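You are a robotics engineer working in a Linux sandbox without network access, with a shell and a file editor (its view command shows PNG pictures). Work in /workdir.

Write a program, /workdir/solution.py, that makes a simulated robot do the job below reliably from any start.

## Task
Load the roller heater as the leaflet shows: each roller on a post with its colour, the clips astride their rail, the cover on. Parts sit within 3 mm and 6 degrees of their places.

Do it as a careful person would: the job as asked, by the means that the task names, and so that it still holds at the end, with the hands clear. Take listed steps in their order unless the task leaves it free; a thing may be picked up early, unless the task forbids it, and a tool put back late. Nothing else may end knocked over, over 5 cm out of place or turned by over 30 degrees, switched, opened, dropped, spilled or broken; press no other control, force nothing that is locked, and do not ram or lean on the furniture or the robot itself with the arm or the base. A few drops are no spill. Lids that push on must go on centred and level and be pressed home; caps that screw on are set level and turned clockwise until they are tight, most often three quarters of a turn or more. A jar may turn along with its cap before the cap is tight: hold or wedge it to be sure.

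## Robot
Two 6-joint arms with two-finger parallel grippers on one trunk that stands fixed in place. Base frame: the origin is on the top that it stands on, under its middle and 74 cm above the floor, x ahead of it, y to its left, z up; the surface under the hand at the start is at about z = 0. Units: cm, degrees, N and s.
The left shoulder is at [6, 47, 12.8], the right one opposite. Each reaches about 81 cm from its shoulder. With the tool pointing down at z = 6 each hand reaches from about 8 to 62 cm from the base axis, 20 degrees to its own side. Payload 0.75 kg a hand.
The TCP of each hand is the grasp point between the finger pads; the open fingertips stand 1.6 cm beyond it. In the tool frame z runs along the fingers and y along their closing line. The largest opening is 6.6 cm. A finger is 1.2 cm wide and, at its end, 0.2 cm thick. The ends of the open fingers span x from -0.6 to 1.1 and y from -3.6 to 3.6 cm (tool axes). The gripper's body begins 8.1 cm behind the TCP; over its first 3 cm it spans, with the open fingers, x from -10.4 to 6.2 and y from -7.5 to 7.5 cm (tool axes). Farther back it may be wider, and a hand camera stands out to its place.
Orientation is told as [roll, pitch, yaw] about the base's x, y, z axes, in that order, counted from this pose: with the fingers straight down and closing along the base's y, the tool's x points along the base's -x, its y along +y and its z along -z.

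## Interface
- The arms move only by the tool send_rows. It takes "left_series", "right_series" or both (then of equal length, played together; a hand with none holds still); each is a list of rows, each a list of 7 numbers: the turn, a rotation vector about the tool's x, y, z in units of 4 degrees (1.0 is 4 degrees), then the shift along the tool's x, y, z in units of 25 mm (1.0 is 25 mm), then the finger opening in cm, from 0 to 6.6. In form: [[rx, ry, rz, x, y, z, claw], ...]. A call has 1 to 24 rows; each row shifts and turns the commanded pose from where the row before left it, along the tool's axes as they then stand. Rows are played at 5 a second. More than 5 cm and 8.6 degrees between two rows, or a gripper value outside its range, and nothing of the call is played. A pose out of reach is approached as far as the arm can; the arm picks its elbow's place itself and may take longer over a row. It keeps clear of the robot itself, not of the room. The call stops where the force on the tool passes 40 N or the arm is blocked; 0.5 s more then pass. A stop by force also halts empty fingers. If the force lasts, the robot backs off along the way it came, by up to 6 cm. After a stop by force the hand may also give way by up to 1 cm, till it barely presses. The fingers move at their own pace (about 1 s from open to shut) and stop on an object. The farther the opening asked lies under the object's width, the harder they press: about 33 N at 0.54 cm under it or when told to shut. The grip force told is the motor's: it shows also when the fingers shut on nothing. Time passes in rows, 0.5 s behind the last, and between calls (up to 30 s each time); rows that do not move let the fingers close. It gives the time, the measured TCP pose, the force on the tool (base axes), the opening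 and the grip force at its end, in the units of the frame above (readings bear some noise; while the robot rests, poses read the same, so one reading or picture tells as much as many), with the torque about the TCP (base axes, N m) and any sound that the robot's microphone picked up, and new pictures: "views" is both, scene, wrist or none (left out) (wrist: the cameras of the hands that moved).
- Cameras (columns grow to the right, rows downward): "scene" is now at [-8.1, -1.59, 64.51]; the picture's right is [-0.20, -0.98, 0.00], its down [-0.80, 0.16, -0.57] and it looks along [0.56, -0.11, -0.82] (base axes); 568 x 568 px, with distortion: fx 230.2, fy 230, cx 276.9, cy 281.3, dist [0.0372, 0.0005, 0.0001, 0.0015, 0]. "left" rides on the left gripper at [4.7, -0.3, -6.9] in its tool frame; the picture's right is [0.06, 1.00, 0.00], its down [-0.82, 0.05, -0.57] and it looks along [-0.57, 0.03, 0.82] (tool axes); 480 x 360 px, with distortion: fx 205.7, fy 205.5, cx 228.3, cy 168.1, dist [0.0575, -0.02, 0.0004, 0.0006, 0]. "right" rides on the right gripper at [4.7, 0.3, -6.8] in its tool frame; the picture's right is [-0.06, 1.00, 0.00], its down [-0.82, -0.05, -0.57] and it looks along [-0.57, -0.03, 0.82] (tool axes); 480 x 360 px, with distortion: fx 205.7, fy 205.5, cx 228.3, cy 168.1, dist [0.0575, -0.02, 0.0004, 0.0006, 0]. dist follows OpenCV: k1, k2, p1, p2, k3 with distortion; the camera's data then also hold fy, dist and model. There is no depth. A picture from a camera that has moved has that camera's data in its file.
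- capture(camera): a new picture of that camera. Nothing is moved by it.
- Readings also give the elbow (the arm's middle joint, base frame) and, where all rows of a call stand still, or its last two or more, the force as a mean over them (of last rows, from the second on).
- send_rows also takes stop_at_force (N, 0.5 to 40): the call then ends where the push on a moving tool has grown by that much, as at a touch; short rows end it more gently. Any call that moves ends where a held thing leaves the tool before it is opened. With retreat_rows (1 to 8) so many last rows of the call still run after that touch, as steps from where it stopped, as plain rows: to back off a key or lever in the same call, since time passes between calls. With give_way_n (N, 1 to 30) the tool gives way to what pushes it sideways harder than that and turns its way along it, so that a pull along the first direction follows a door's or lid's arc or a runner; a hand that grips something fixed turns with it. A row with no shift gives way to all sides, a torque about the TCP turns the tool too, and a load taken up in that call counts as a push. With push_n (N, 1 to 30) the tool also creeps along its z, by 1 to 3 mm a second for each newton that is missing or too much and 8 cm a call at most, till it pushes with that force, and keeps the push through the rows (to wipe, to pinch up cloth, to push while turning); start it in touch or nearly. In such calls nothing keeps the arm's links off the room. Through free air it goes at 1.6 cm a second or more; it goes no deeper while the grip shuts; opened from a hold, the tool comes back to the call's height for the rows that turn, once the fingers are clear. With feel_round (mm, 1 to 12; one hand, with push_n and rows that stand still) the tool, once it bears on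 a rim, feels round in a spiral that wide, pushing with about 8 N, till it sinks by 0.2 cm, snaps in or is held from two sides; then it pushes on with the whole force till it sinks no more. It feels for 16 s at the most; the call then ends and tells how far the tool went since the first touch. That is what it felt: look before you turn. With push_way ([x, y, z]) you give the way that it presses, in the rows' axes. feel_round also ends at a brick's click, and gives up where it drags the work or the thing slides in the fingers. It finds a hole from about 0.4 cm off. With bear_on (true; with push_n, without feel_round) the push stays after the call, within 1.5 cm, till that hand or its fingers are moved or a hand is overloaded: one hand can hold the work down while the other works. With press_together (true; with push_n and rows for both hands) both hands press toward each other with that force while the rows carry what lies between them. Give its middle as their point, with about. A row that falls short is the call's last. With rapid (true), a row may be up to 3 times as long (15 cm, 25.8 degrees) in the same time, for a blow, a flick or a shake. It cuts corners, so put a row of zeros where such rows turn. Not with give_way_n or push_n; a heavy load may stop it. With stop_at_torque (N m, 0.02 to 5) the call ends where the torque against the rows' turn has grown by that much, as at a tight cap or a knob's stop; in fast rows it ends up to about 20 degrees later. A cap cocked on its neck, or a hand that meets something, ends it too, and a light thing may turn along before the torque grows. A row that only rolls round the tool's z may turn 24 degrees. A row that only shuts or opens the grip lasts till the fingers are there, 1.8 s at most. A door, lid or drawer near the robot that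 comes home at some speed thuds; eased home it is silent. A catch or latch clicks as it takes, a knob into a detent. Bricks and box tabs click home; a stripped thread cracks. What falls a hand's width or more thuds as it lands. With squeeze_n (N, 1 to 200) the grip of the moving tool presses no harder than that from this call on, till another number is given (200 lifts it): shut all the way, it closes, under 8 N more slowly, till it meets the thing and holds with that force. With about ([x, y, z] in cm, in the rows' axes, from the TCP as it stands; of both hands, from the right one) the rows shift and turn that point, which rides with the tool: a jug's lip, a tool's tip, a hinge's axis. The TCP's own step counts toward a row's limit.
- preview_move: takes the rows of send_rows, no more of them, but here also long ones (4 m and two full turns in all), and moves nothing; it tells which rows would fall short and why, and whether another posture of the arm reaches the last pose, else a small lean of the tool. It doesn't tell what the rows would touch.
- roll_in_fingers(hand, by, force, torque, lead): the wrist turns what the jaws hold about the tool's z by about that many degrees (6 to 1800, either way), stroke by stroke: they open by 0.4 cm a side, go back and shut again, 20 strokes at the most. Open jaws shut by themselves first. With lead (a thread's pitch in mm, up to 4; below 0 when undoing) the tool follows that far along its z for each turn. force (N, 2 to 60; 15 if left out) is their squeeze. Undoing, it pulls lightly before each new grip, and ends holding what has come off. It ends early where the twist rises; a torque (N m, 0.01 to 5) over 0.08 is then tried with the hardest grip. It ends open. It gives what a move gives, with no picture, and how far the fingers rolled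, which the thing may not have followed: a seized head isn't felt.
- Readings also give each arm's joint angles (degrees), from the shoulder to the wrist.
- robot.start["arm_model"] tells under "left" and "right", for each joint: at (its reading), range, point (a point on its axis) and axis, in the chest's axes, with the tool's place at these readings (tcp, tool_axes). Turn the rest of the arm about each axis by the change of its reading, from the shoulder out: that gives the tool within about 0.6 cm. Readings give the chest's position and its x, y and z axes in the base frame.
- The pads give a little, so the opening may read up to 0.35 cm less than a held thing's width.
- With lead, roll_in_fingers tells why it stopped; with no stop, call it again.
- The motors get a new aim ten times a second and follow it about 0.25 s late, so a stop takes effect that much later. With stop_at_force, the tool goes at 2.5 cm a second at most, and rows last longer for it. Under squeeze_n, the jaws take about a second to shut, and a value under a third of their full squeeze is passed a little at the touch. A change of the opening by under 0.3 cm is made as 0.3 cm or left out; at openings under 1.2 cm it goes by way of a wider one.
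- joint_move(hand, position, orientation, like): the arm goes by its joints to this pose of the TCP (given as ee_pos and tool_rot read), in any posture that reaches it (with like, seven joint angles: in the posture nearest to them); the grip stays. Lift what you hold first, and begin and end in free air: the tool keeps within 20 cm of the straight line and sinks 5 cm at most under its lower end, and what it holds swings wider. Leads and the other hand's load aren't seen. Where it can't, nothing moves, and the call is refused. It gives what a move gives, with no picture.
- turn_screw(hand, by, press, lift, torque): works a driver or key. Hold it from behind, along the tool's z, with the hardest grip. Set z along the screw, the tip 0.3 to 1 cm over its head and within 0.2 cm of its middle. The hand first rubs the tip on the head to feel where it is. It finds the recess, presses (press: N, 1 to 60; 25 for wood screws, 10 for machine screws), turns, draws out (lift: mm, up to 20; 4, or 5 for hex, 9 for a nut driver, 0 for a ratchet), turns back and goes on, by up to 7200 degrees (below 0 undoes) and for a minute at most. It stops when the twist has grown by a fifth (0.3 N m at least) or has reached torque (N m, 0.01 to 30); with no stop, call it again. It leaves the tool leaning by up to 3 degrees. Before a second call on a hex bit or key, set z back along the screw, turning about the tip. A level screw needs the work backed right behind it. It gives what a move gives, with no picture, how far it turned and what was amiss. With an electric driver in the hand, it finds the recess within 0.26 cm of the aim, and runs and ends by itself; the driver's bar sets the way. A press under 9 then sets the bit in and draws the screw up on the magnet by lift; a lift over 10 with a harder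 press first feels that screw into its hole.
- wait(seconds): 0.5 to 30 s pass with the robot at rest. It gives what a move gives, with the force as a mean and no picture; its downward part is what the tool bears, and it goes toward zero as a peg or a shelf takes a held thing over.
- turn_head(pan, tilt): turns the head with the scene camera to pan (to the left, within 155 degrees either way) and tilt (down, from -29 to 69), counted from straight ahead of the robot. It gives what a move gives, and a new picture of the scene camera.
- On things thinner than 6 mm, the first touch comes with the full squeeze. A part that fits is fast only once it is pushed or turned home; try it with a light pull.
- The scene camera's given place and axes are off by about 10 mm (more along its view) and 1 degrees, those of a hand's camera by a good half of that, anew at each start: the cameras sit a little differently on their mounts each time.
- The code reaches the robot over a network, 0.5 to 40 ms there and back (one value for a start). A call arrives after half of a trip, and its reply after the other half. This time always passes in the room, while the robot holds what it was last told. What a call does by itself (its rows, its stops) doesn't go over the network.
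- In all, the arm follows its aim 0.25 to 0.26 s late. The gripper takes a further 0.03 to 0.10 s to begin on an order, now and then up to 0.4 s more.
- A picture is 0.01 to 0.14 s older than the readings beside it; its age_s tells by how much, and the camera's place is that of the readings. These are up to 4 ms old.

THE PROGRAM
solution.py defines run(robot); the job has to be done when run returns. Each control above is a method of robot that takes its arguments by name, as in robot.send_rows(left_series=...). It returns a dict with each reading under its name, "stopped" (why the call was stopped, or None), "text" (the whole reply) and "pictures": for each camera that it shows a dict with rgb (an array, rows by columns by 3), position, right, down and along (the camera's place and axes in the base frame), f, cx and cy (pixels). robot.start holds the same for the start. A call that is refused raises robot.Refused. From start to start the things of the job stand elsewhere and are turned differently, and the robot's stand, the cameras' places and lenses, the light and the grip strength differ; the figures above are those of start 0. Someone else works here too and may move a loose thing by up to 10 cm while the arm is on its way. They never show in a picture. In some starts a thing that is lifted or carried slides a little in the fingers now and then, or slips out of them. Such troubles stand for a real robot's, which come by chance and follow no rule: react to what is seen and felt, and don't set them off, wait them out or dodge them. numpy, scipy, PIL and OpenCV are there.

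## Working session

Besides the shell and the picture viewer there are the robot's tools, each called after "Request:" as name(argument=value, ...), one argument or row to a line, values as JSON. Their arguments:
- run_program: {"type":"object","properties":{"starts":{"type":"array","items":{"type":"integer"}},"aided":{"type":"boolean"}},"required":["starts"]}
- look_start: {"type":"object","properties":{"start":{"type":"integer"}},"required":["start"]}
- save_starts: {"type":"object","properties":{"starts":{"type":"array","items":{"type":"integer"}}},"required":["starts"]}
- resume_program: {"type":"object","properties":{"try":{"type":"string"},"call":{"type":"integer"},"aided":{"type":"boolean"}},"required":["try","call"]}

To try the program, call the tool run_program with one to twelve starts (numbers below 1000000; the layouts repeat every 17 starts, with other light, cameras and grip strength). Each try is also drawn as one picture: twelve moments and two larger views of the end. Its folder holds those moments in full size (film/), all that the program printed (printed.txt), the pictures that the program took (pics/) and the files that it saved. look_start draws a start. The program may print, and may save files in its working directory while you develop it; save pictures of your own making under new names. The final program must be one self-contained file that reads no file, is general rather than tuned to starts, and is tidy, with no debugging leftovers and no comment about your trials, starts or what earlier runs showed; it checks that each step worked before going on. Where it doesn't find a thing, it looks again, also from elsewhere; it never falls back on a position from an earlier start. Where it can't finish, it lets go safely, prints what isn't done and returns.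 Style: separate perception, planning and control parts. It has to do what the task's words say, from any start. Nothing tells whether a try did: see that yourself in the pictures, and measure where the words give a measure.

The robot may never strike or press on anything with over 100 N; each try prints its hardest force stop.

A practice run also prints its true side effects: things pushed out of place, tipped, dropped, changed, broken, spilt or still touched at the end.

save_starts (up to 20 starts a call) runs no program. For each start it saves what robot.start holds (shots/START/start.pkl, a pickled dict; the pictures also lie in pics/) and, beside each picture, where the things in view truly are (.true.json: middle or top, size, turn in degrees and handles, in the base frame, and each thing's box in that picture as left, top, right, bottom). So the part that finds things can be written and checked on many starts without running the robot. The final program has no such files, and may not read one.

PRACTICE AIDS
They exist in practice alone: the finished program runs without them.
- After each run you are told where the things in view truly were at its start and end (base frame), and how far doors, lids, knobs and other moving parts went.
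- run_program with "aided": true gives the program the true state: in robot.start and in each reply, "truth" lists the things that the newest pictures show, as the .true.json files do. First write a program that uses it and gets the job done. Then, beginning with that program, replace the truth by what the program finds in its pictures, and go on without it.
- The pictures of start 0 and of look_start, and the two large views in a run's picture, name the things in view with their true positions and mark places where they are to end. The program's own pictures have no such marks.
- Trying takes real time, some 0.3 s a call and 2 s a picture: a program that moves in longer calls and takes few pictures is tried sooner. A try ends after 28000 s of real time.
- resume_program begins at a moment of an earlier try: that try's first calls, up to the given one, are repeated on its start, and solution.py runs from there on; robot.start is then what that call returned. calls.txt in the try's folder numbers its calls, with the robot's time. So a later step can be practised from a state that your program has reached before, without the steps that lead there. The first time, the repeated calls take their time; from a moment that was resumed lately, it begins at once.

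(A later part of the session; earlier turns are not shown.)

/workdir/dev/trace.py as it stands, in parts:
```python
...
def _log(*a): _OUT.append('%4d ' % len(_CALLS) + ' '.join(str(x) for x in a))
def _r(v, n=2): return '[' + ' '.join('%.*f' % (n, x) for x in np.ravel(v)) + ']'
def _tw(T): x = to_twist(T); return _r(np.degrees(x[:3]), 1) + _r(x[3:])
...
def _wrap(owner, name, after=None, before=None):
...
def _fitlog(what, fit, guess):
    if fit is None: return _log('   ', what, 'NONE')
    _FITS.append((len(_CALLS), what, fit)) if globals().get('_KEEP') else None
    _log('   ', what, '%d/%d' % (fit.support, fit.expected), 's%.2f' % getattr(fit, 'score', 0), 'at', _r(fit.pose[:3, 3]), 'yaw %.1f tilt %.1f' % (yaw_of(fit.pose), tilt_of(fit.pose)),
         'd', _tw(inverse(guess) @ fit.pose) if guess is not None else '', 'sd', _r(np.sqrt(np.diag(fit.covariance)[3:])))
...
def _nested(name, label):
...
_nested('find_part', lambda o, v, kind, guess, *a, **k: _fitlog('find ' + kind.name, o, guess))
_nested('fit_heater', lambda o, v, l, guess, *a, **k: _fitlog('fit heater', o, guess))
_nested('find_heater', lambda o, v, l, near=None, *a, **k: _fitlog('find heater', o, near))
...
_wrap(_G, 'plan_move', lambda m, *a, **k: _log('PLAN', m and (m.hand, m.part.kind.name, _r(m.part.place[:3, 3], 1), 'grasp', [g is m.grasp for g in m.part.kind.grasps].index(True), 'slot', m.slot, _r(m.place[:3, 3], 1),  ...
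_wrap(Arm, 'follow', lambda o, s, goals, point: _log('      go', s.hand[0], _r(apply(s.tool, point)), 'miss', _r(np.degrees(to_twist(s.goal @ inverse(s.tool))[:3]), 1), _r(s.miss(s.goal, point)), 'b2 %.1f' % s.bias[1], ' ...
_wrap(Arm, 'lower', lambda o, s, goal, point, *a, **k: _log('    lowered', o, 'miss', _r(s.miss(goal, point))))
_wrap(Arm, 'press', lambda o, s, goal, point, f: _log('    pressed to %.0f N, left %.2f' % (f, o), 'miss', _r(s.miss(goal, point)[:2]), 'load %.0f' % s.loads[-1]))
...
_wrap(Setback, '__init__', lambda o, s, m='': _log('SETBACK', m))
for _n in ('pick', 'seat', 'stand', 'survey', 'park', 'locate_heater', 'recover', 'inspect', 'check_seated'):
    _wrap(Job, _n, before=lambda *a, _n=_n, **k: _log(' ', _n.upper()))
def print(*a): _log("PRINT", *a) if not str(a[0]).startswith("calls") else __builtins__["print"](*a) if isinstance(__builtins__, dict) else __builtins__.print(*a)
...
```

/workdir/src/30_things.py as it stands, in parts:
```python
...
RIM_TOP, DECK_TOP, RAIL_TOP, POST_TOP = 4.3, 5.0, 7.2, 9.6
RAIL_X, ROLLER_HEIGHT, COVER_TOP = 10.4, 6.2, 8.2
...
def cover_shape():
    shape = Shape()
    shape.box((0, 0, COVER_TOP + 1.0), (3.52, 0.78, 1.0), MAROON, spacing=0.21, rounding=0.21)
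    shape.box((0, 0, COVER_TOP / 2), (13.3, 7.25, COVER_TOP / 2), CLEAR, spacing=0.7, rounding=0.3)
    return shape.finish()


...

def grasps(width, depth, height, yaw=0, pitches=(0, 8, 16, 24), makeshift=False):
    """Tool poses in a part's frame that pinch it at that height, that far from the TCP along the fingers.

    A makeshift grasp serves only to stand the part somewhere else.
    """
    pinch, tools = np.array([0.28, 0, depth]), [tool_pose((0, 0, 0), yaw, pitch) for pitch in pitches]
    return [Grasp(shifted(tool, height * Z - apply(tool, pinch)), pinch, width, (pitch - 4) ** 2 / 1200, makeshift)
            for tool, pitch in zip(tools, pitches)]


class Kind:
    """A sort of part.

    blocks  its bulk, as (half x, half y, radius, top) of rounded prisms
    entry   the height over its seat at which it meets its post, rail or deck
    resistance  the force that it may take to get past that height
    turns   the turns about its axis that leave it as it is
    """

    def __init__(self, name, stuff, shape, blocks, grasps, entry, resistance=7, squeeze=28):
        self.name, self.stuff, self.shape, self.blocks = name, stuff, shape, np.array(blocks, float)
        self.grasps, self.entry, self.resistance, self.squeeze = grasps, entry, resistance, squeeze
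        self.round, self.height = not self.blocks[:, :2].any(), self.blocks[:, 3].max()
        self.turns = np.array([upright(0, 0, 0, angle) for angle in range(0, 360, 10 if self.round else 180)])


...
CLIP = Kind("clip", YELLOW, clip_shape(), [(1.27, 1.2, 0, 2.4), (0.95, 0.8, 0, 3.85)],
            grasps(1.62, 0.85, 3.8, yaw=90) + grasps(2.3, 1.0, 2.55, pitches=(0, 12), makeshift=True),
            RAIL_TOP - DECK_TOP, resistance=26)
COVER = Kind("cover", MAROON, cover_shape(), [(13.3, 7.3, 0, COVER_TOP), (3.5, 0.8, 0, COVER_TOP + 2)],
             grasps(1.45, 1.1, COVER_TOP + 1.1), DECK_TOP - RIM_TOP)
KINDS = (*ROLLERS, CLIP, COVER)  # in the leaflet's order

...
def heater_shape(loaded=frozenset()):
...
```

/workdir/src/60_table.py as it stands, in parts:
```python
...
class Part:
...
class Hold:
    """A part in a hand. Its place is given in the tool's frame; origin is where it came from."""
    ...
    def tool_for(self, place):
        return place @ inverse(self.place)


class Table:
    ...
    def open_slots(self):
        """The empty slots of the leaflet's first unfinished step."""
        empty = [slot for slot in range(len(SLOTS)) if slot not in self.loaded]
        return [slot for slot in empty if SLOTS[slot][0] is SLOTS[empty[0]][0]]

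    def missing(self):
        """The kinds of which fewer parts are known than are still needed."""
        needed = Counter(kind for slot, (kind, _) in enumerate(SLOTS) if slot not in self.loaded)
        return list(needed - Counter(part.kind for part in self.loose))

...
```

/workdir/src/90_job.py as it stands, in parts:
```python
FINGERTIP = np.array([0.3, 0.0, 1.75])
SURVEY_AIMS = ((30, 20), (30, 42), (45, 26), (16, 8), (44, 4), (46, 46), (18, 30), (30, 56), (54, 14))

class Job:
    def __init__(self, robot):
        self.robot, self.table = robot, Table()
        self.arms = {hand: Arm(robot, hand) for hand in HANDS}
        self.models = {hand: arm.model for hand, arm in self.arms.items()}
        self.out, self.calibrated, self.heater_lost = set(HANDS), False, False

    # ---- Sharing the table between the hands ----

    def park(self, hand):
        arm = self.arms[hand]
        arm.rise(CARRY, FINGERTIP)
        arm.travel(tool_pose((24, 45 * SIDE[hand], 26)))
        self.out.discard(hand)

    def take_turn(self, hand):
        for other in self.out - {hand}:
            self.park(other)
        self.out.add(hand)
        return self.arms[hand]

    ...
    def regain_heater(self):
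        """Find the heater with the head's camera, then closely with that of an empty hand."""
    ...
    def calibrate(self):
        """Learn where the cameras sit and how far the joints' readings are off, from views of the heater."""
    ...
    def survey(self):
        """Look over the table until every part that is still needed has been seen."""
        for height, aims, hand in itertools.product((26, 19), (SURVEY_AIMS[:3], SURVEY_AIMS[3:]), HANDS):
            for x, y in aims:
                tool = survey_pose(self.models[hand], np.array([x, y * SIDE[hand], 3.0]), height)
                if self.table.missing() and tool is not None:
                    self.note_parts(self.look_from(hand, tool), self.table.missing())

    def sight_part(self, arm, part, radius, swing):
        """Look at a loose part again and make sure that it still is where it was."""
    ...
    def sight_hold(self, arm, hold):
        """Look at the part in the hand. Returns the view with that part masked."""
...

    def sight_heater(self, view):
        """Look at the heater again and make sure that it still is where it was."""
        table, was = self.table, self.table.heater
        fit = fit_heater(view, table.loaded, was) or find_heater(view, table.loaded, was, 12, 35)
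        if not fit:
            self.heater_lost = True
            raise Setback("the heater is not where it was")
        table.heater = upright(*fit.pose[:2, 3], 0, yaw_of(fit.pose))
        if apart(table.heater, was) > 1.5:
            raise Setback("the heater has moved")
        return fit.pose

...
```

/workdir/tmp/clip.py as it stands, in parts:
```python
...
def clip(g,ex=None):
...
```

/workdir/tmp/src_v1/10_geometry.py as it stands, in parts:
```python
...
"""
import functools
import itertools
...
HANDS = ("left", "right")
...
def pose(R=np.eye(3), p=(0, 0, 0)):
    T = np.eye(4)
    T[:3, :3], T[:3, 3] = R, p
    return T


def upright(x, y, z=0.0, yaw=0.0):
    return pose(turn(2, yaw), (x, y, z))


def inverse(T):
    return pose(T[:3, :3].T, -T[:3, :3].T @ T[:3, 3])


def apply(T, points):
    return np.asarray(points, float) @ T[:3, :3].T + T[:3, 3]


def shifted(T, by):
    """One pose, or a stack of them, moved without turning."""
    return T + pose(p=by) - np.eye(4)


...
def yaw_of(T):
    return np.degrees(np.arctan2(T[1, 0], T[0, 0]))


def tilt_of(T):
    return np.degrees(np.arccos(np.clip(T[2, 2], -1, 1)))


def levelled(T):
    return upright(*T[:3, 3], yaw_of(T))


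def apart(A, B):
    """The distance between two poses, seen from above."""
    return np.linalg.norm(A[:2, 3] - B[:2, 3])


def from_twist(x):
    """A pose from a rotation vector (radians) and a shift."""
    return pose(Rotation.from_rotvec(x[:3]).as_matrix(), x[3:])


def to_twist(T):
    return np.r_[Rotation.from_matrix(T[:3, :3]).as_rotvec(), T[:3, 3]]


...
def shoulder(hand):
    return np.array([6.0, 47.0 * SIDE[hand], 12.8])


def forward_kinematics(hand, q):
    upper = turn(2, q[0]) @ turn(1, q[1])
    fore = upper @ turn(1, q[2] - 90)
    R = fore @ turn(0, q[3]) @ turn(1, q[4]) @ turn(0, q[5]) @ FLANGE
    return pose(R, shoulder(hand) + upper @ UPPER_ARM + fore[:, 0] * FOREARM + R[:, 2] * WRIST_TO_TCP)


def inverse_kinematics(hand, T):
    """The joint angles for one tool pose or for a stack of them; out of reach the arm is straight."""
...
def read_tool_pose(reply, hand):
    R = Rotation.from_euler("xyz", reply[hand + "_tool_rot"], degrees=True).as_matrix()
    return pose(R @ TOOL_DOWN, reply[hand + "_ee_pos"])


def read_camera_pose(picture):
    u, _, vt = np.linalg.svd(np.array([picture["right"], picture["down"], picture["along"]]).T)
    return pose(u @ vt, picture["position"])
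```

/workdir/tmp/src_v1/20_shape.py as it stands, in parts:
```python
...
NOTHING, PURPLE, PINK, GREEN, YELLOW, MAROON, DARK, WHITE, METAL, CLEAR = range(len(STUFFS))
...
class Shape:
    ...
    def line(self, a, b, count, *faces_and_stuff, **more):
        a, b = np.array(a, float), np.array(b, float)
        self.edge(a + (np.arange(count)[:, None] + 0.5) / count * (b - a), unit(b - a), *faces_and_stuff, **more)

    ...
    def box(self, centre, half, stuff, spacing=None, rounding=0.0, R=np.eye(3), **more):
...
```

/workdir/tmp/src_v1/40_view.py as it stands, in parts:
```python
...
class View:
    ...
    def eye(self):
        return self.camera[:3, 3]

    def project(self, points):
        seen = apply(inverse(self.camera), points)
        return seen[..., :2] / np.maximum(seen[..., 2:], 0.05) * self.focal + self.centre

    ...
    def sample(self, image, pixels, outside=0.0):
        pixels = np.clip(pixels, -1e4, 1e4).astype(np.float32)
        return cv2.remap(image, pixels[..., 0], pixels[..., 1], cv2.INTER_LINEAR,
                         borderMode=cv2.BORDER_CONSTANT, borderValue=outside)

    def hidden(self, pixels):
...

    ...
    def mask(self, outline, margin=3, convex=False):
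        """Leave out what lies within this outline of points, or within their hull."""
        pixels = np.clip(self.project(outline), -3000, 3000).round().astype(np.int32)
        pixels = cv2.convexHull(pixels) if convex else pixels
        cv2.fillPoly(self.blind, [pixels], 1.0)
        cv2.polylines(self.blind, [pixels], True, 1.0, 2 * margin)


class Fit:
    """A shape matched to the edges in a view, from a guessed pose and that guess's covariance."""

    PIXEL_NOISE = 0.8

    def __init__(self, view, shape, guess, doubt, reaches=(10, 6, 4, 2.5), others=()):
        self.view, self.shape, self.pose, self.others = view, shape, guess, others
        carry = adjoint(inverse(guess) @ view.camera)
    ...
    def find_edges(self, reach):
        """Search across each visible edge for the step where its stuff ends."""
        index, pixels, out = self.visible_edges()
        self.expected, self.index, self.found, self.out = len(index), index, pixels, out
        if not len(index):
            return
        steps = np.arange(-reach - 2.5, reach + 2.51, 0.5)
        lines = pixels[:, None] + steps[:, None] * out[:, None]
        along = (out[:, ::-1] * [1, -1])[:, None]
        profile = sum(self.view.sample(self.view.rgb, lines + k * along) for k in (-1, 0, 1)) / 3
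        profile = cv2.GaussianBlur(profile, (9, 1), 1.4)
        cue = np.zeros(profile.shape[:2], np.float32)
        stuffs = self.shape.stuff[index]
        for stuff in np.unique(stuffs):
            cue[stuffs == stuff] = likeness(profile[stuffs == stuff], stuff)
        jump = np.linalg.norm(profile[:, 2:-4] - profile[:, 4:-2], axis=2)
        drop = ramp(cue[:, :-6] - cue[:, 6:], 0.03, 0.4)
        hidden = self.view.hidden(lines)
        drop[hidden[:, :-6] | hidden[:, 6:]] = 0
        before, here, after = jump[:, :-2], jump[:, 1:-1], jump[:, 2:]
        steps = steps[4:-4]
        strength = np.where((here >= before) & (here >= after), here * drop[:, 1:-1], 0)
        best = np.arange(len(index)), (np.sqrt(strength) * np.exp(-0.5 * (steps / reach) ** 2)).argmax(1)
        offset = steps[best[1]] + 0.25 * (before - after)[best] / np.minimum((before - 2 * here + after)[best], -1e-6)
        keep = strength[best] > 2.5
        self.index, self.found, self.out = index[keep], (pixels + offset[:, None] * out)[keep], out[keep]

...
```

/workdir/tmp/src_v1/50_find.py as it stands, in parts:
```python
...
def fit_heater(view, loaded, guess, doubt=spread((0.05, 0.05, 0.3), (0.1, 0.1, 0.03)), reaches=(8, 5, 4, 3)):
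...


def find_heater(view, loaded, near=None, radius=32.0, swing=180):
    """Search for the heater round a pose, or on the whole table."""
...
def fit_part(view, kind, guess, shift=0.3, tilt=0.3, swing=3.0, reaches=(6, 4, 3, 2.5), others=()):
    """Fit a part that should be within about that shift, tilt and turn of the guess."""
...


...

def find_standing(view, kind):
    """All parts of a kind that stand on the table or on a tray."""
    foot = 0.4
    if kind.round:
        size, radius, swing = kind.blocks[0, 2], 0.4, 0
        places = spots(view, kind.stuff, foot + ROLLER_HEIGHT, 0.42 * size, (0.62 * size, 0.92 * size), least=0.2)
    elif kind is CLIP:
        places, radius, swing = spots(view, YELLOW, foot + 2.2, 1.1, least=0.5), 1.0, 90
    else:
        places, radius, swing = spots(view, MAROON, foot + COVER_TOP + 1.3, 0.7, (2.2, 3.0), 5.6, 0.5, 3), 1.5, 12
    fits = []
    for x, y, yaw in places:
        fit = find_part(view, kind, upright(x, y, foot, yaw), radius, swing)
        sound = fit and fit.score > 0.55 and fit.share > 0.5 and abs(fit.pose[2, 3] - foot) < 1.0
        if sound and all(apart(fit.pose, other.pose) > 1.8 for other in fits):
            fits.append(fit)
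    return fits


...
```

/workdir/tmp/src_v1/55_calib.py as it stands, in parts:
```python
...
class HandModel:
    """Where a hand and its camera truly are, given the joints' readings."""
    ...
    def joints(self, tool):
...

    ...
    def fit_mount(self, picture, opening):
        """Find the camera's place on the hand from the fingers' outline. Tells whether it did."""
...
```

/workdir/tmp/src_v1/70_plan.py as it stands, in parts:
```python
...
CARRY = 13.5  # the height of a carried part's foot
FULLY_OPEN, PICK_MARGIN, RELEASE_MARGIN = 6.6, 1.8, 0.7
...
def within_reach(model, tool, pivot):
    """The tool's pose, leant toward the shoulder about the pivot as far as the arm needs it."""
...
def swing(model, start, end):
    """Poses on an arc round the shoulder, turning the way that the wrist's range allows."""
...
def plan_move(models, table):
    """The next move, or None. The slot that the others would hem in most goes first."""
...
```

```bash
cd /workdir; cp -r src tmp/src_v2; python3 - <<'E'
def sub(f,a,b):
    s=open(f).read(); assert s.count(a)==1,(f,a,s.count(a)); open(f,'w').write(s.replace(a,b))
f='src/30_things.py'
sub(f,"""    shape.box((0, 0, COVER_TOP / 2), (13.3, 7.25, COVER_TOP / 2), CLEAR, spacing=0.7, rounding=0.3)
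""","""    half, wall, top = np.array([13.22, 7.2, 0]), 0.14, 8.07 * Z
    for out in (X, Y, -X, -Y):
        along = np.cross(Z, out)
        middle, reach = out * half, along * (half - 0.5)
        shape.box(middle + (top - wall * out) / 2, np.abs(along * half + (top + wall * out) / 2), CLEAR)
        for offset, faces in ((top, (out, Z)), (0, (out, -Z)), (-wall * out, (-out, -Z))):
            shape.line(middle + offset - reach, middle + offset + reach, int(np.abs(reach).sum() / 0.25), *faces, CLEAR)
""")
sub(f,"def grasps(width, depth, height, yaw=0, pitches=(0, 8, 16, 24), makeshift=False):","def grasps(width, depth, height, yaw=0, pitches=(0, 8, 16, 24), easy=35, makeshift=False):")
sub(f,"""    A makeshift grasp serves only to stand the part somewhere else.
""","""    A pitch of `easy` degrees costs 1. A makeshift grasp serves only to stand the part somewhere else.
""")
sub(f,"(pitch - 4) ** 2 / 1200, makeshift)","(pitch / easy) ** 2, makeshift)")
sub(f,"grasps(1.62, 0.85, 3.8, yaw=90)","grasps(1.65, 0.42, 3.8, yaw=90, easy=18)")
sub(f,"""    resistance  the force that it may take to get past that height
""","""    resistance  the force that it may take to get past that height
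    lean    the tilt on its seat beyond which it is set right
""")
sub(f,"entry, resistance=7, squeeze=28):","entry, resistance=7, lean=3.0):")
sub(f,"self.resistance, self.squeeze = grasps, entry, resistance, squeeze","self.resistance, self.lean = grasps, entry, resistance, lean")
sub(f,"DECK_TOP - RIM_TOP)\nKINDS","DECK_TOP - RIM_TOP, lean=1.2)\nKINDS")
f='src/40_view.py'
sub(f,"        keep = strength[best] > 2.5\n","        keep = strength[best] > np.where(stuffs == CLEAR, 1.2, 2.5)\n")
sub(f,"""        cv2.polylines(self.blind, [pixels], True, 1.0, 2 * margin)
""","""        cv2.polylines(self.blind, [pixels], True, 1.0, 2 * margin)

    def unveil(self, points):
        \"\"\"Stretch the contrast so that these points, seen through the milky cover, span dark to white.\"\"\"
        pixels = self.project(points)[None]
        colours = self.sample(self.rgb, pixels)[~self.hidden(pixels)]
        if len(colours) > 20:
            dark, white = np.percentile(colours, (5, 92), axis=0).astype(np.float32)
            self.rgb, self.maps = (55 + 160 * (self.rgb - dark) / np.maximum(white - dark, 30)).clip(0, 255), {}
""")
f='src/50_find.py'
sub(f,'''def find_standing(view, kind):''','''def find_seated(view, kind, seat, others):
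    """A part on its seat, or some way up its post or rail."""
    play = 0.25 if kind is COVER else 0.1
    fits = [fit_part(view, kind, shifted(seat, rise * Z), (play, play, 0.3), 0.6 * kind.lean, 2, others=others)
            for rise in np.arange(0, kind.entry + 0.3, 0.5)]
    return max(filter(None, fits), key=lambda fit: fit.score + fit.share, default=None)


def find_standing(view, kind):''')
E
cat > src/80_arm.py <<'E'
# =============================================================================
# Control
# =============================================================================

FIRM, SQUEEZE = 26.0, 28.0  # the hardest push and the grip, in newtons


class Setback(Exception):
    """A step did not work; the job takes stock before it goes on."""


def waypoints(start, end):
    """Poses from start to end, each within one row's limits of the one before."""
    change = to_twist(inverse(start) @ end)
    count = int(max(np.degrees(np.linalg.norm(change[:3])) / 8.2, np.linalg.norm(change[3:]) / 4.5)) + 1
    return [start @ from_twist(change * (k + 1) / count) for k in range(count)]


def row(start, end, opening):
    step = to_twist(inverse(start) @ end)
    return np.r_[np.degrees(step[:3]) / 4, step[3:] / 2.5, opening].tolist()


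class Arm:
    """Brings one hand to true poses, learning on the way by how much each joint trails its command.

    The bias corrects the sag and the friction that are expected, and is learnt in free air. What
    the joints trail beyond it in contact is strain. The part of the strain that pushes straight
    down builds up; the rest fades, so that the hand follows a guide.
    """

    GAIN = np.array([0.7, 0.9, 0.7, 0.7, 0.7, 0.7])
    COMPLIANCE = 1 / np.array([80, 250, 250, 45, 45, 10])

    def __init__(self, robot, hand):
        self.robot, self.hand, self.opening = robot, hand, FULLY_OPEN
        reading = read_tool_pose(robot.start, hand)
        self.model = HandModel(hand, inverse(reading) @ read_camera_pose(robot.start["pictures"][hand]))
        self.read(robot.start)
        self.goal, self.heading, self.bias, self.strain = self.tool, np.zeros(6), np.zeros((2, 6)), np.zeros(6)
        self.command = forward_kinematics(hand, self.q + self.trail())
        self.drags, self.loads = [5.0], [0.0]

    @property
    def tool(self):
        return self.model.tool(self.q)

    @property
    def load(self):
        """What bears the hand up, beyond the friction that the readings show on the way down."""
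        return self.force[2] - np.median(self.drags[-9:])

    def read(self, reply):
        self.q = inverse_kinematics(self.hand, read_tool_pose(reply, self.hand))
        self.width, self.force = reply[self.hand + "_gripper_width"], np.array(reply[self.hand + "_wrist_force"])

    def trail(self):
        """By how much the joints trail through weight and friction."""
        reach = np.linalg.norm(self.goal[:2, 3] - shoulder(self.hand)[:2])
        sag, friction = self.bias + [[0, 0.3 - 0.033 * reach, -0.55, 0, -0.2, 0],
                                     [0.12, 0.42 + 0.014 * reach, 0.5, 0.1, 0.24, 0.15]]
        return sag + self.heading * friction

    def learn(self, lag):
        self.bias = self.bias + lag / 2 * [np.ones(6), self.heading]

    def play(self, commands, **options):
        """Send commanded poses as rows."""
        path = [self.command]
        for command in commands:
            path += waypoints(path[-1], command)
        for first in range(0, len(path) - 1, 24):
            piece = path[first:first + 25]
            rows = [row(start, end, self.opening) for start, end in zip(piece, piece[1:])]
            reply = self.robot.send_rows(**{self.hand + "_series": rows}, **options)
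            self.command = piece[-1]
            self.read(reply)
            if reply["stopped"] or "out of reach" in reply["text"]:
                self.resume_from(reply)
        astray = to_twist(inverse(self.command) @ read_tool_pose(reply, self.hand))
        if np.linalg.norm(astray[:3]) > np.radians(12) or np.linalg.norm(astray[3:]) > 7:
            self.resume_from(reply)
        return reply

    def resume_from(self, reply):
        self.command, self.goal = read_tool_pose(reply, self.hand), self.tool
        self.bias, self.strain, self.loads = np.zeros((2, 6)), np.zeros(6), [0.0]
        raise Setback(f"the {self.hand} arm stopped short: {reply['stopped'] or 'out of reach'}")

    def follow(self, goals, point):
        """Move through true poses, leaning about that point of the tool where reach is short. Returns the lag."""
        commands, wanted = [], self.q
        for goal in goals:
            self.goal = within_reach(self.model, goal, apply(goal, point))
            last, wanted = wanted, self.model.joints(self.goal)
            self.heading = np.clip(self.heading + 8 * (wanted - last), -1, 1)
            commands.append(forward_kinematics(self.hand, wanted + self.trail() + self.strain))
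        self.play(commands)
        return self.GAIN * (wanted - self.q)

    def miss(self, goal, point):
        """The shift that would bring that point of the tool to where the goal has it."""
        return apply(goal, point) - apply(self.tool, point)

    def travel(self, goal, point=np.zeros(3)):
        """Swing over to a pose that is clear of everything."""
        self.bias = np.zeros((2, 6))
        poses = swing(self.model, self.goal, within_reach(self.model, goal, apply(goal, point)))
        self.learn(0.5 * self.follow(poses, point))

    def lower(self, goal, point, within=0.15):
        """Come down on the goal through free air. Tells whether the hand got there."""
        for _ in range(16):
            height = -self.miss(goal, point)[2]
            if height < within:
                return True
            step = min(height, max(0.7, 0.55 * (height - 0.5)))
            lag = self.follow([shifted(goal, (height - step) * Z)], point)
            if self.load > 6:
                break
            self.learn(lag)
            if height + self.miss(goal, point)[2] > 0.45:
                self.drags.append(self.force[2])
        return False

    def press(self, goal, point, force):
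        """Go down toward the goal along a guide, until it takes that force. Returns the height left."""
        lever = np.array([apply(self.model.tool(self.q + step) - self.tool, point)[2] for step in np.eye(6)])
        give = self.COMPLIANCE * lever / (self.COMPLIANCE @ lever ** 2)
        for _ in range(25):
            height = -self.miss(goal, point)[2]
            if height < 0.12 or self.loads[-1] > force or np.linalg.norm(self.force) > 34:
                break
            step = min(height, np.interp(self.loads[-1], (2, 7), (0.7, 0.35)))
            lag = self.follow([shifted(goal, (height - step) * Z)], point)
            push = give * (lever @ self.strain)
            self.strain = push + 0.7 * (self.strain - push) + lag
            self.loads.append(self.load)
        return -self.miss(goal, point)[2]

    def relax(self):
        """Stop pressing, and stay where the hand has got to."""
        self.goal, self.heading, self.strain, self.loads = self.tool, np.zeros(6), np.zeros(6), [0.0]
        self.follow([self.goal], np.zeros(3))

    def rise(self, height, point=np.zeros(3)):
        """Go straight up until that point of the tool is at the height."""
        start = self.goal
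        for _ in range(3):
            low = apply(self.tool, point)[2]
            if low > height - 0.5:
                return
            heights = np.linspace(low, height, int((height - low) / 1.2) + 2)[1:] - apply(start, point)[2]
            self.learn(self.follow([shifted(start, rise * Z) for rise in heights], point))

    def set_fingers(self, opening):
        self.opening = min(opening, FULLY_OPEN)
        self.play([self.command] * 2, squeeze_n=SQUEEZE)

    def picture(self):
        return self.play([self.command], views="wrist")["pictures"][self.hand]

    def look(self):
        picture = self.picture()
        return self.model.view(picture, self.q, self.width)


E
python3 - <<'E'
f='/workdir/src/90_job.py'
s=open(f).read()
i=s.index("    def sight_heater(self, view):")
s=s[:i]+'''    def sight_heater(self, view, loaded, veiled):
        """Look at the heater again and make sure that it still is where it was."""
        table, was = self.table, self.table.heater
        if veiled:
            view.unveil(apply(was, DECK_POINTS))
        fit = fit_heater(view, loaded, was) or find_heater(view, loaded, was, 12, 35)
        if not fit:
            self.heater_lost = True
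            raise Setback("the heater is not where it was")
        table.heater = upright(*fit.pose[:2, 3], 0, yaw_of(fit.pose))
        if apart(table.heater, was) > 1.5:
            raise Setback("the heater has moved")
        return fit.pose

    def sight_seated(self, arm, move):
        """How the part sits in the frame of its seat, or None if it isn't to be seen there."""
        table, kind, view = self.table, move.part.kind, self.look(arm)
        heater = self.sight_heater(copy.copy(view), table.loaded | {move.slot}, kind is COVER)
        fit = find_seated(view, kind, heater @ move.place, [(heater_shape(table.loaded), heater)])
        return inverse(heater @ move.place) @ fit.pose if fit else None

    # ---- Handling ----

    def grip(self, arm, grasp, place, kind):
        """Come down on a part and close the fingers on it."""
        if not arm.lower(place @ grasp.tool, grasp.pinch):
            raise Setback(f"the fingers did not get down to the {kind.name}")
        arm.set_fingers(0.0)
        if abs(arm.width - grasp.width) > 0.4:
            raise Setback(f"the fingers missed the {kind.name}")
        self.table.hold = Hold(kind, arm.hand, grasp, place)

    def pick(self, arm, move):
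        part, grasp, kind = move.part, move.grasp, move.part.kind

        def gripping(rise=0.0):
            return shifted(part.place @ move.pick_turn @ grasp.tool, rise * Z)

        arm.opening = grasp.width + PICK_MARGIN
        tip, top = apply(gripping(), FINGERTIP)[2], part.place[2, 3] + kind.height
        rise = max(CARRY + 1, top + 3) - tip
        arm.travel(shifted(gripping(), gripping()[:3, 2] * rise / gripping()[2, 2]), grasp.pinch)
        self.sight_part(arm, part, 2.0, 12)
        arm.travel(gripping(rise), grasp.pinch)
        arm.lower(gripping(top + 1.0 - tip), grasp.pinch, within=0.4)
        self.sight_part(arm, part, 0.6, 0)
        self.grip(arm, grasp, part.place @ move.pick_turn, kind)
        self.table.loose.remove(part)
        arm.rise(CARRY, self.table.hold.foot)

    def aim(self, arm, hold, place):
        """Look at the held part and at the heater. Returns the tool's pose with the part in that place."""
        heater = self.sight_heater(self.sight_hold(arm, hold), self.table.loaded, hold.kind is COVER)
        return hold.tool_for(heater @ place)

    def enter(self, arm, hold, place):
        """Bring the held part onto its post, rail or deck. Returns the tool's pose with the part home."""
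        kind = hold.kind
        arm.travel(shifted(hold.tool_for(self.table.heater @ place), (CARRY - place[2, 3]) * Z), hold.foot)
        for _ in range(4):
            arm.lower(shifted(self.aim(arm, hold, place), (kind.entry + 1.1) * Z), hold.foot, within=0.4)
            home = self.aim(arm, hold, place)
            if np.linalg.norm(arm.miss(home, hold.foot)[:2]) < 0.3:
                for height in (0.6, 0.25):
                    arm.lower(shifted(home, (kind.entry + height) * Z), hold.foot, within=0.25)
                if arm.press(shifted(home, max(kind.entry - 0.9, 0.1) * Z), hold.foot, kind.resistance) < 0.35:
                    return home
                arm.relax()
            arm.rise(place[2, 3] + kind.entry + 3, hold.foot)
        raise Setback(f"the {kind.name} does not go into its place")

    def press_home(self, arm, home, extra):
        """Press the held part down until it takes that much more force than it took to slide, and let go."""
        foot = self.table.hold.foot
        arm.press(shifted(home, 0.35 * Z), foot, FIRM)
        arm.press(shifted(home, -0.8 * Z), foot, min(max(arm.loads) + extra, FIRM))
        arm.relax()
        self.let_go(arm, RELEASE_MARGIN)

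    def stand(self, arm, hold, place):
        """Stand the held part on the table."""
        arm.travel(shifted(hold.tool_for(place), (CARRY - place[2, 3]) * Z), hold.foot)
        self.sight_hold(arm, hold)
        arm.lower(shifted(hold.tool_for(place), 0.6 * Z), hold.foot)
        arm.press(shifted(hold.tool_for(place), -0.6 * Z), hold.foot, 3)
        arm.relax()
        self.table.loose.append(Part(hold.kind, levelled(arm.tool @ hold.place)))
        self.let_go(arm, PICK_MARGIN)

    def let_go(self, arm, margin):
        self.table.hold = None
        arm.set_fingers(arm.width + margin)
        arm.rise(max(CARRY + 1, apply(arm.tool, FINGERTIP)[2] + 4.5), FINGERTIP)

    def carry_out(self, move):
        arm = self.take_turn(move.hand)
        if not self.table.hold:
            self.pick(arm, move)
        self.unchecked = None if move.slot is None else move
        if move.slot is None:
            self.stand(arm, self.table.hold, move.place)
        else:
            self.press_home(arm, self.enter(arm, self.table.hold, move.place), 6)

    def check_seated(self, move):
        """See that the part that was put in last sits home, and set it right if it doesn't."""
        arm, table, kind = self.take_turn(move.hand), self.table, move.part.kind
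        seat = table.heater @ move.place
        if apart(arm.tool, seat @ move.grasp.tool) > 2:
            arm.opening = move.grasp.width + RELEASE_MARGIN
            arm.travel(shifted(seat @ move.grasp.tool, 6.5 * Z), move.grasp.pinch)
        sits = self.sight_seated(arm, move)
        if sits is None:
            self.unchecked = None
            raise Setback(f"the {kind.name} is not on its seat")
        self.faults.pop(move.slot, None)
        if sits[2, 3] > 0.25 or tilt_of(sits) > kind.lean:
            self.faults[move.slot] = f"{sits[2, 3]:.1f} cm high and tilted by {tilt_of(sits):.0f} degrees"
            self.repairs[move.slot] += 1
        if move.slot not in self.faults or self.repairs[move.slot] > 2:
            table.loaded, self.unchecked = table.loaded | {move.slot}, None
        elif kind is COVER:
            table.loose, self.unchecked = [Part(kind, levelled(table.heater @ move.place @ sits))], None
        else:
            seat = table.heater @ move.place
            self.grip(arm, move.grasp, shifted(seat, sits[2, 3] * Z), kind)
            self.press_home(arm, seat @ move.grasp.tool, FIRM)

    # ---- The job ----

    def engaged(self, arm, hold):
        """Whether the held part is on its post or rail already."""
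        if not self.unchecked:
            return False
        x, y, z = apply(inverse(self.table.heater @ self.unchecked.place) @ arm.tool, hold.foot)
        return np.hypot(x, y) < 1.0 and z < hold.kind.entry - 0.55

    def recover(self):
        """Bring the hands up to where they can move freely."""
        for hand in sorted(self.out):
            arm, hold = self.arms[hand], self.table.hold
            if hold and hold.hand == hand and arm.width > hold.grasp.width - 0.6 and not self.engaged(arm, hold):
                arm.rise(CARRY, hold.foot)
            elif arm.opening == 0:
                self.let_go(arm, RELEASE_MARGIN)
            else:
                arm.rise(CARRY + 1, FINGERTIP)

    def advance(self):
        """Take the next step."""
        if not self.calibrated:
            self.calibrate()
        elif self.heater_lost:
            self.regain_heater()
        elif self.unchecked and not self.table.hold:
            self.check_seated(self.unchecked)
        elif self.table.missing() and not self.table.hold:
            self.survey()
            if self.table.missing():
                raise Setback("not found: " + ", ".join(kind.name for kind in self.table.missing()))
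        else:
            move = plan_move(self.models, self.table)
            if not move:
                raise Setback("no hand can bring the next part to its place")
            self.carry_out(move)

    def run(self):
        for hand, arm in self.arms.items():
            arm.model.fit_mount(self.robot.start["pictures"][hand], arm.width)
        setbacks, shaken = 0, False
        while self.table.open_slots() and setbacks < 4:
            try:
                if shaken:
                    self.recover()
                shaken, done = False, len(self.table.loaded)
                self.advance()
                setbacks *= len(self.table.loaded) == done
            except Setback as setback:
                print(setback)
                setbacks, shaken = setbacks + 1, True
        for hand in sorted(self.out):
            self.park(hand)


def run(robot):
    Job(robot).run()
'''
s=s.replace("""        self.out, self.calibrated, self.heater_lost = set(HANDS), False, False
""","""        self.out, self.calibrated, self.heater_lost = set(HANDS), False, False
        self.unchecked, self.repairs, self.faults = None, Counter(), {}
""")
s=s.replace("""SURVEY_AIMS =""","""DECK_POINTS = np.array(list(itertools.product(np.arange(-13, 13.1, 0.5), np.arange(-7, 7.1, 0.5), [DECK_TOP])))
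SURVEY_AIMS =""",1)
open(f,'w').write(s)
f='/workdir/src/10_geometry.py'; s=open(f).read(); open(f,'w').write(s.replace("import functools","import copy\nimport functools"))
f='/workdir/dev/trace.py'; s=open(f).read()
s=s.replace("'b2 %.1f' % s.bias[1]","'b%.1f' % (s.bias[0, 1] + s.heading[1] * s.bias[1, 1])")
s=s.replace("_nested('fit_heater'","_nested('find_seated', lambda o, v, kind, guess, *a, **k: _fitlog('fit ' + kind.name, o, guess))\n_nested('fit_heater'")
s=s.replace("('pick', 'seat', 'stand',","('pick', 'enter', 'stand',")
s=s.replace("_wrap(Arm, 'lower', lambda o, s, goal, point, *a, **k: _log('    lowered', o, 'miss', _r(s.miss(goal, point))))","_wrap(Arm, 'lower', lambda o, s, goal, point, *a, **k: o or _log('    lowered', o, 'miss', _r(s.miss(goal, point))))\n_wrap(Job, 'sight_seated', lambda o, s, arm, m: _log('  SITS', m.slot, o is not None and _tw(o)))")
open(f,'w').write(s)
E
python3 dev/mkresume.py 012_start7 631
```

```text
1645 solution.py
resume at call 631 loaded [0, 1, 2, 3, 4, 5, 6, 7, 8, 9]
```

Request:
resume_program(
  try="012_start7",
  call=631,
  aided=true,
)

```text
start 7: the program ran to its end; ended at 817 s after 185 calls; force stops 0; side effects: none; picture: runs/014_start7/film.png
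truly, at the start (base frame, cm): roller heater middle [27.7, 0.2, 4.8], turned -84.0 degrees; large roller middle [48.0, 21.5, 3.7], turned -150.0 degrees; large roller middle [35.0, 27.0, 3.7], turned 174.0 degrees; large roller middle [28.7, 29.4, 3.7], turned -159.0 degrees; large roller middle [26.3, 36.5, 3.7], turned -90.0 degrees; medium roller middle [47.4, 29.0, 3.7], turned -157.0 degrees; medium roller middle [35.8, 37.0, 3.7], turned -90.0 degrees; medium roller middle [26.3, 21.0, 3.7], turned -90.0 degrees; small roller middle [41.5, 35.3, 3.7], turned -111.0 degrees; small roller middle [47.2, 37.6, 3.7], turned -49.0 degrees; small roller middle [35.1, 20.5, 3.7], turned 86.0 degrees; roller clip middle [23.7, -21.7, 2.5], turned 87.0 degrees; roller clip middle [29.9, -29.6, 2.5], turned 167.0 degrees; roller clip middle [26.8, -35.5, 2.5], turned -90.0 degrees; roller clip middle [26.8, -41.5, 2.5], turned -90.0 degrees; clear roller cover middle [43.4, -32.5, 5.7], turned -90.0 degrees
truly, at the end (base frame, cm): roller heater middle [26.7, 1.4, 4.8], turned -89.0 degrees; large roller middle [30.3, -3.3, 8.1], turned 140.0 degrees; large roller middle [30.2, 1.7, 8.1], turned 165.0 degrees; large roller middle [30.2, 6.6, 8.1], turned -148.0 degrees; large roller middle [30.2, 11.6, 8.1], turned -120.0 degrees; medium roller middle [22.9, 12.0, 8.1], turned 124.0 degrees; medium roller middle [23.0, 4.4, 8.1], turned 149.0 degrees; medium roller middle [22.9, 8.2, 8.1], turned -121.0 degrees; small roller middle [23.0, 0.9, 8.1], turned 167.0 degrees; small roller middle [23.0, -2.2, 8.1], turned -133.0 degrees; small roller middle [23.0, -5.4, 8.1], turned 58.0 degrees; roller clip middle [28.4, -9.0, 6.9], turned 91.0 degrees; roller clip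 middle [31.3, -8.9, 6.9], turned 90.0 degrees; roller clip middle [25.3, -9.0, 6.9], turned -90.0 degrees; roller clip middle [22.3, -9.0, 6.9], turned -90.0 degrees; clear roller cover middle [26.8, 1.4, 9.4], turned -90.0 degrees
calls 185 |
```

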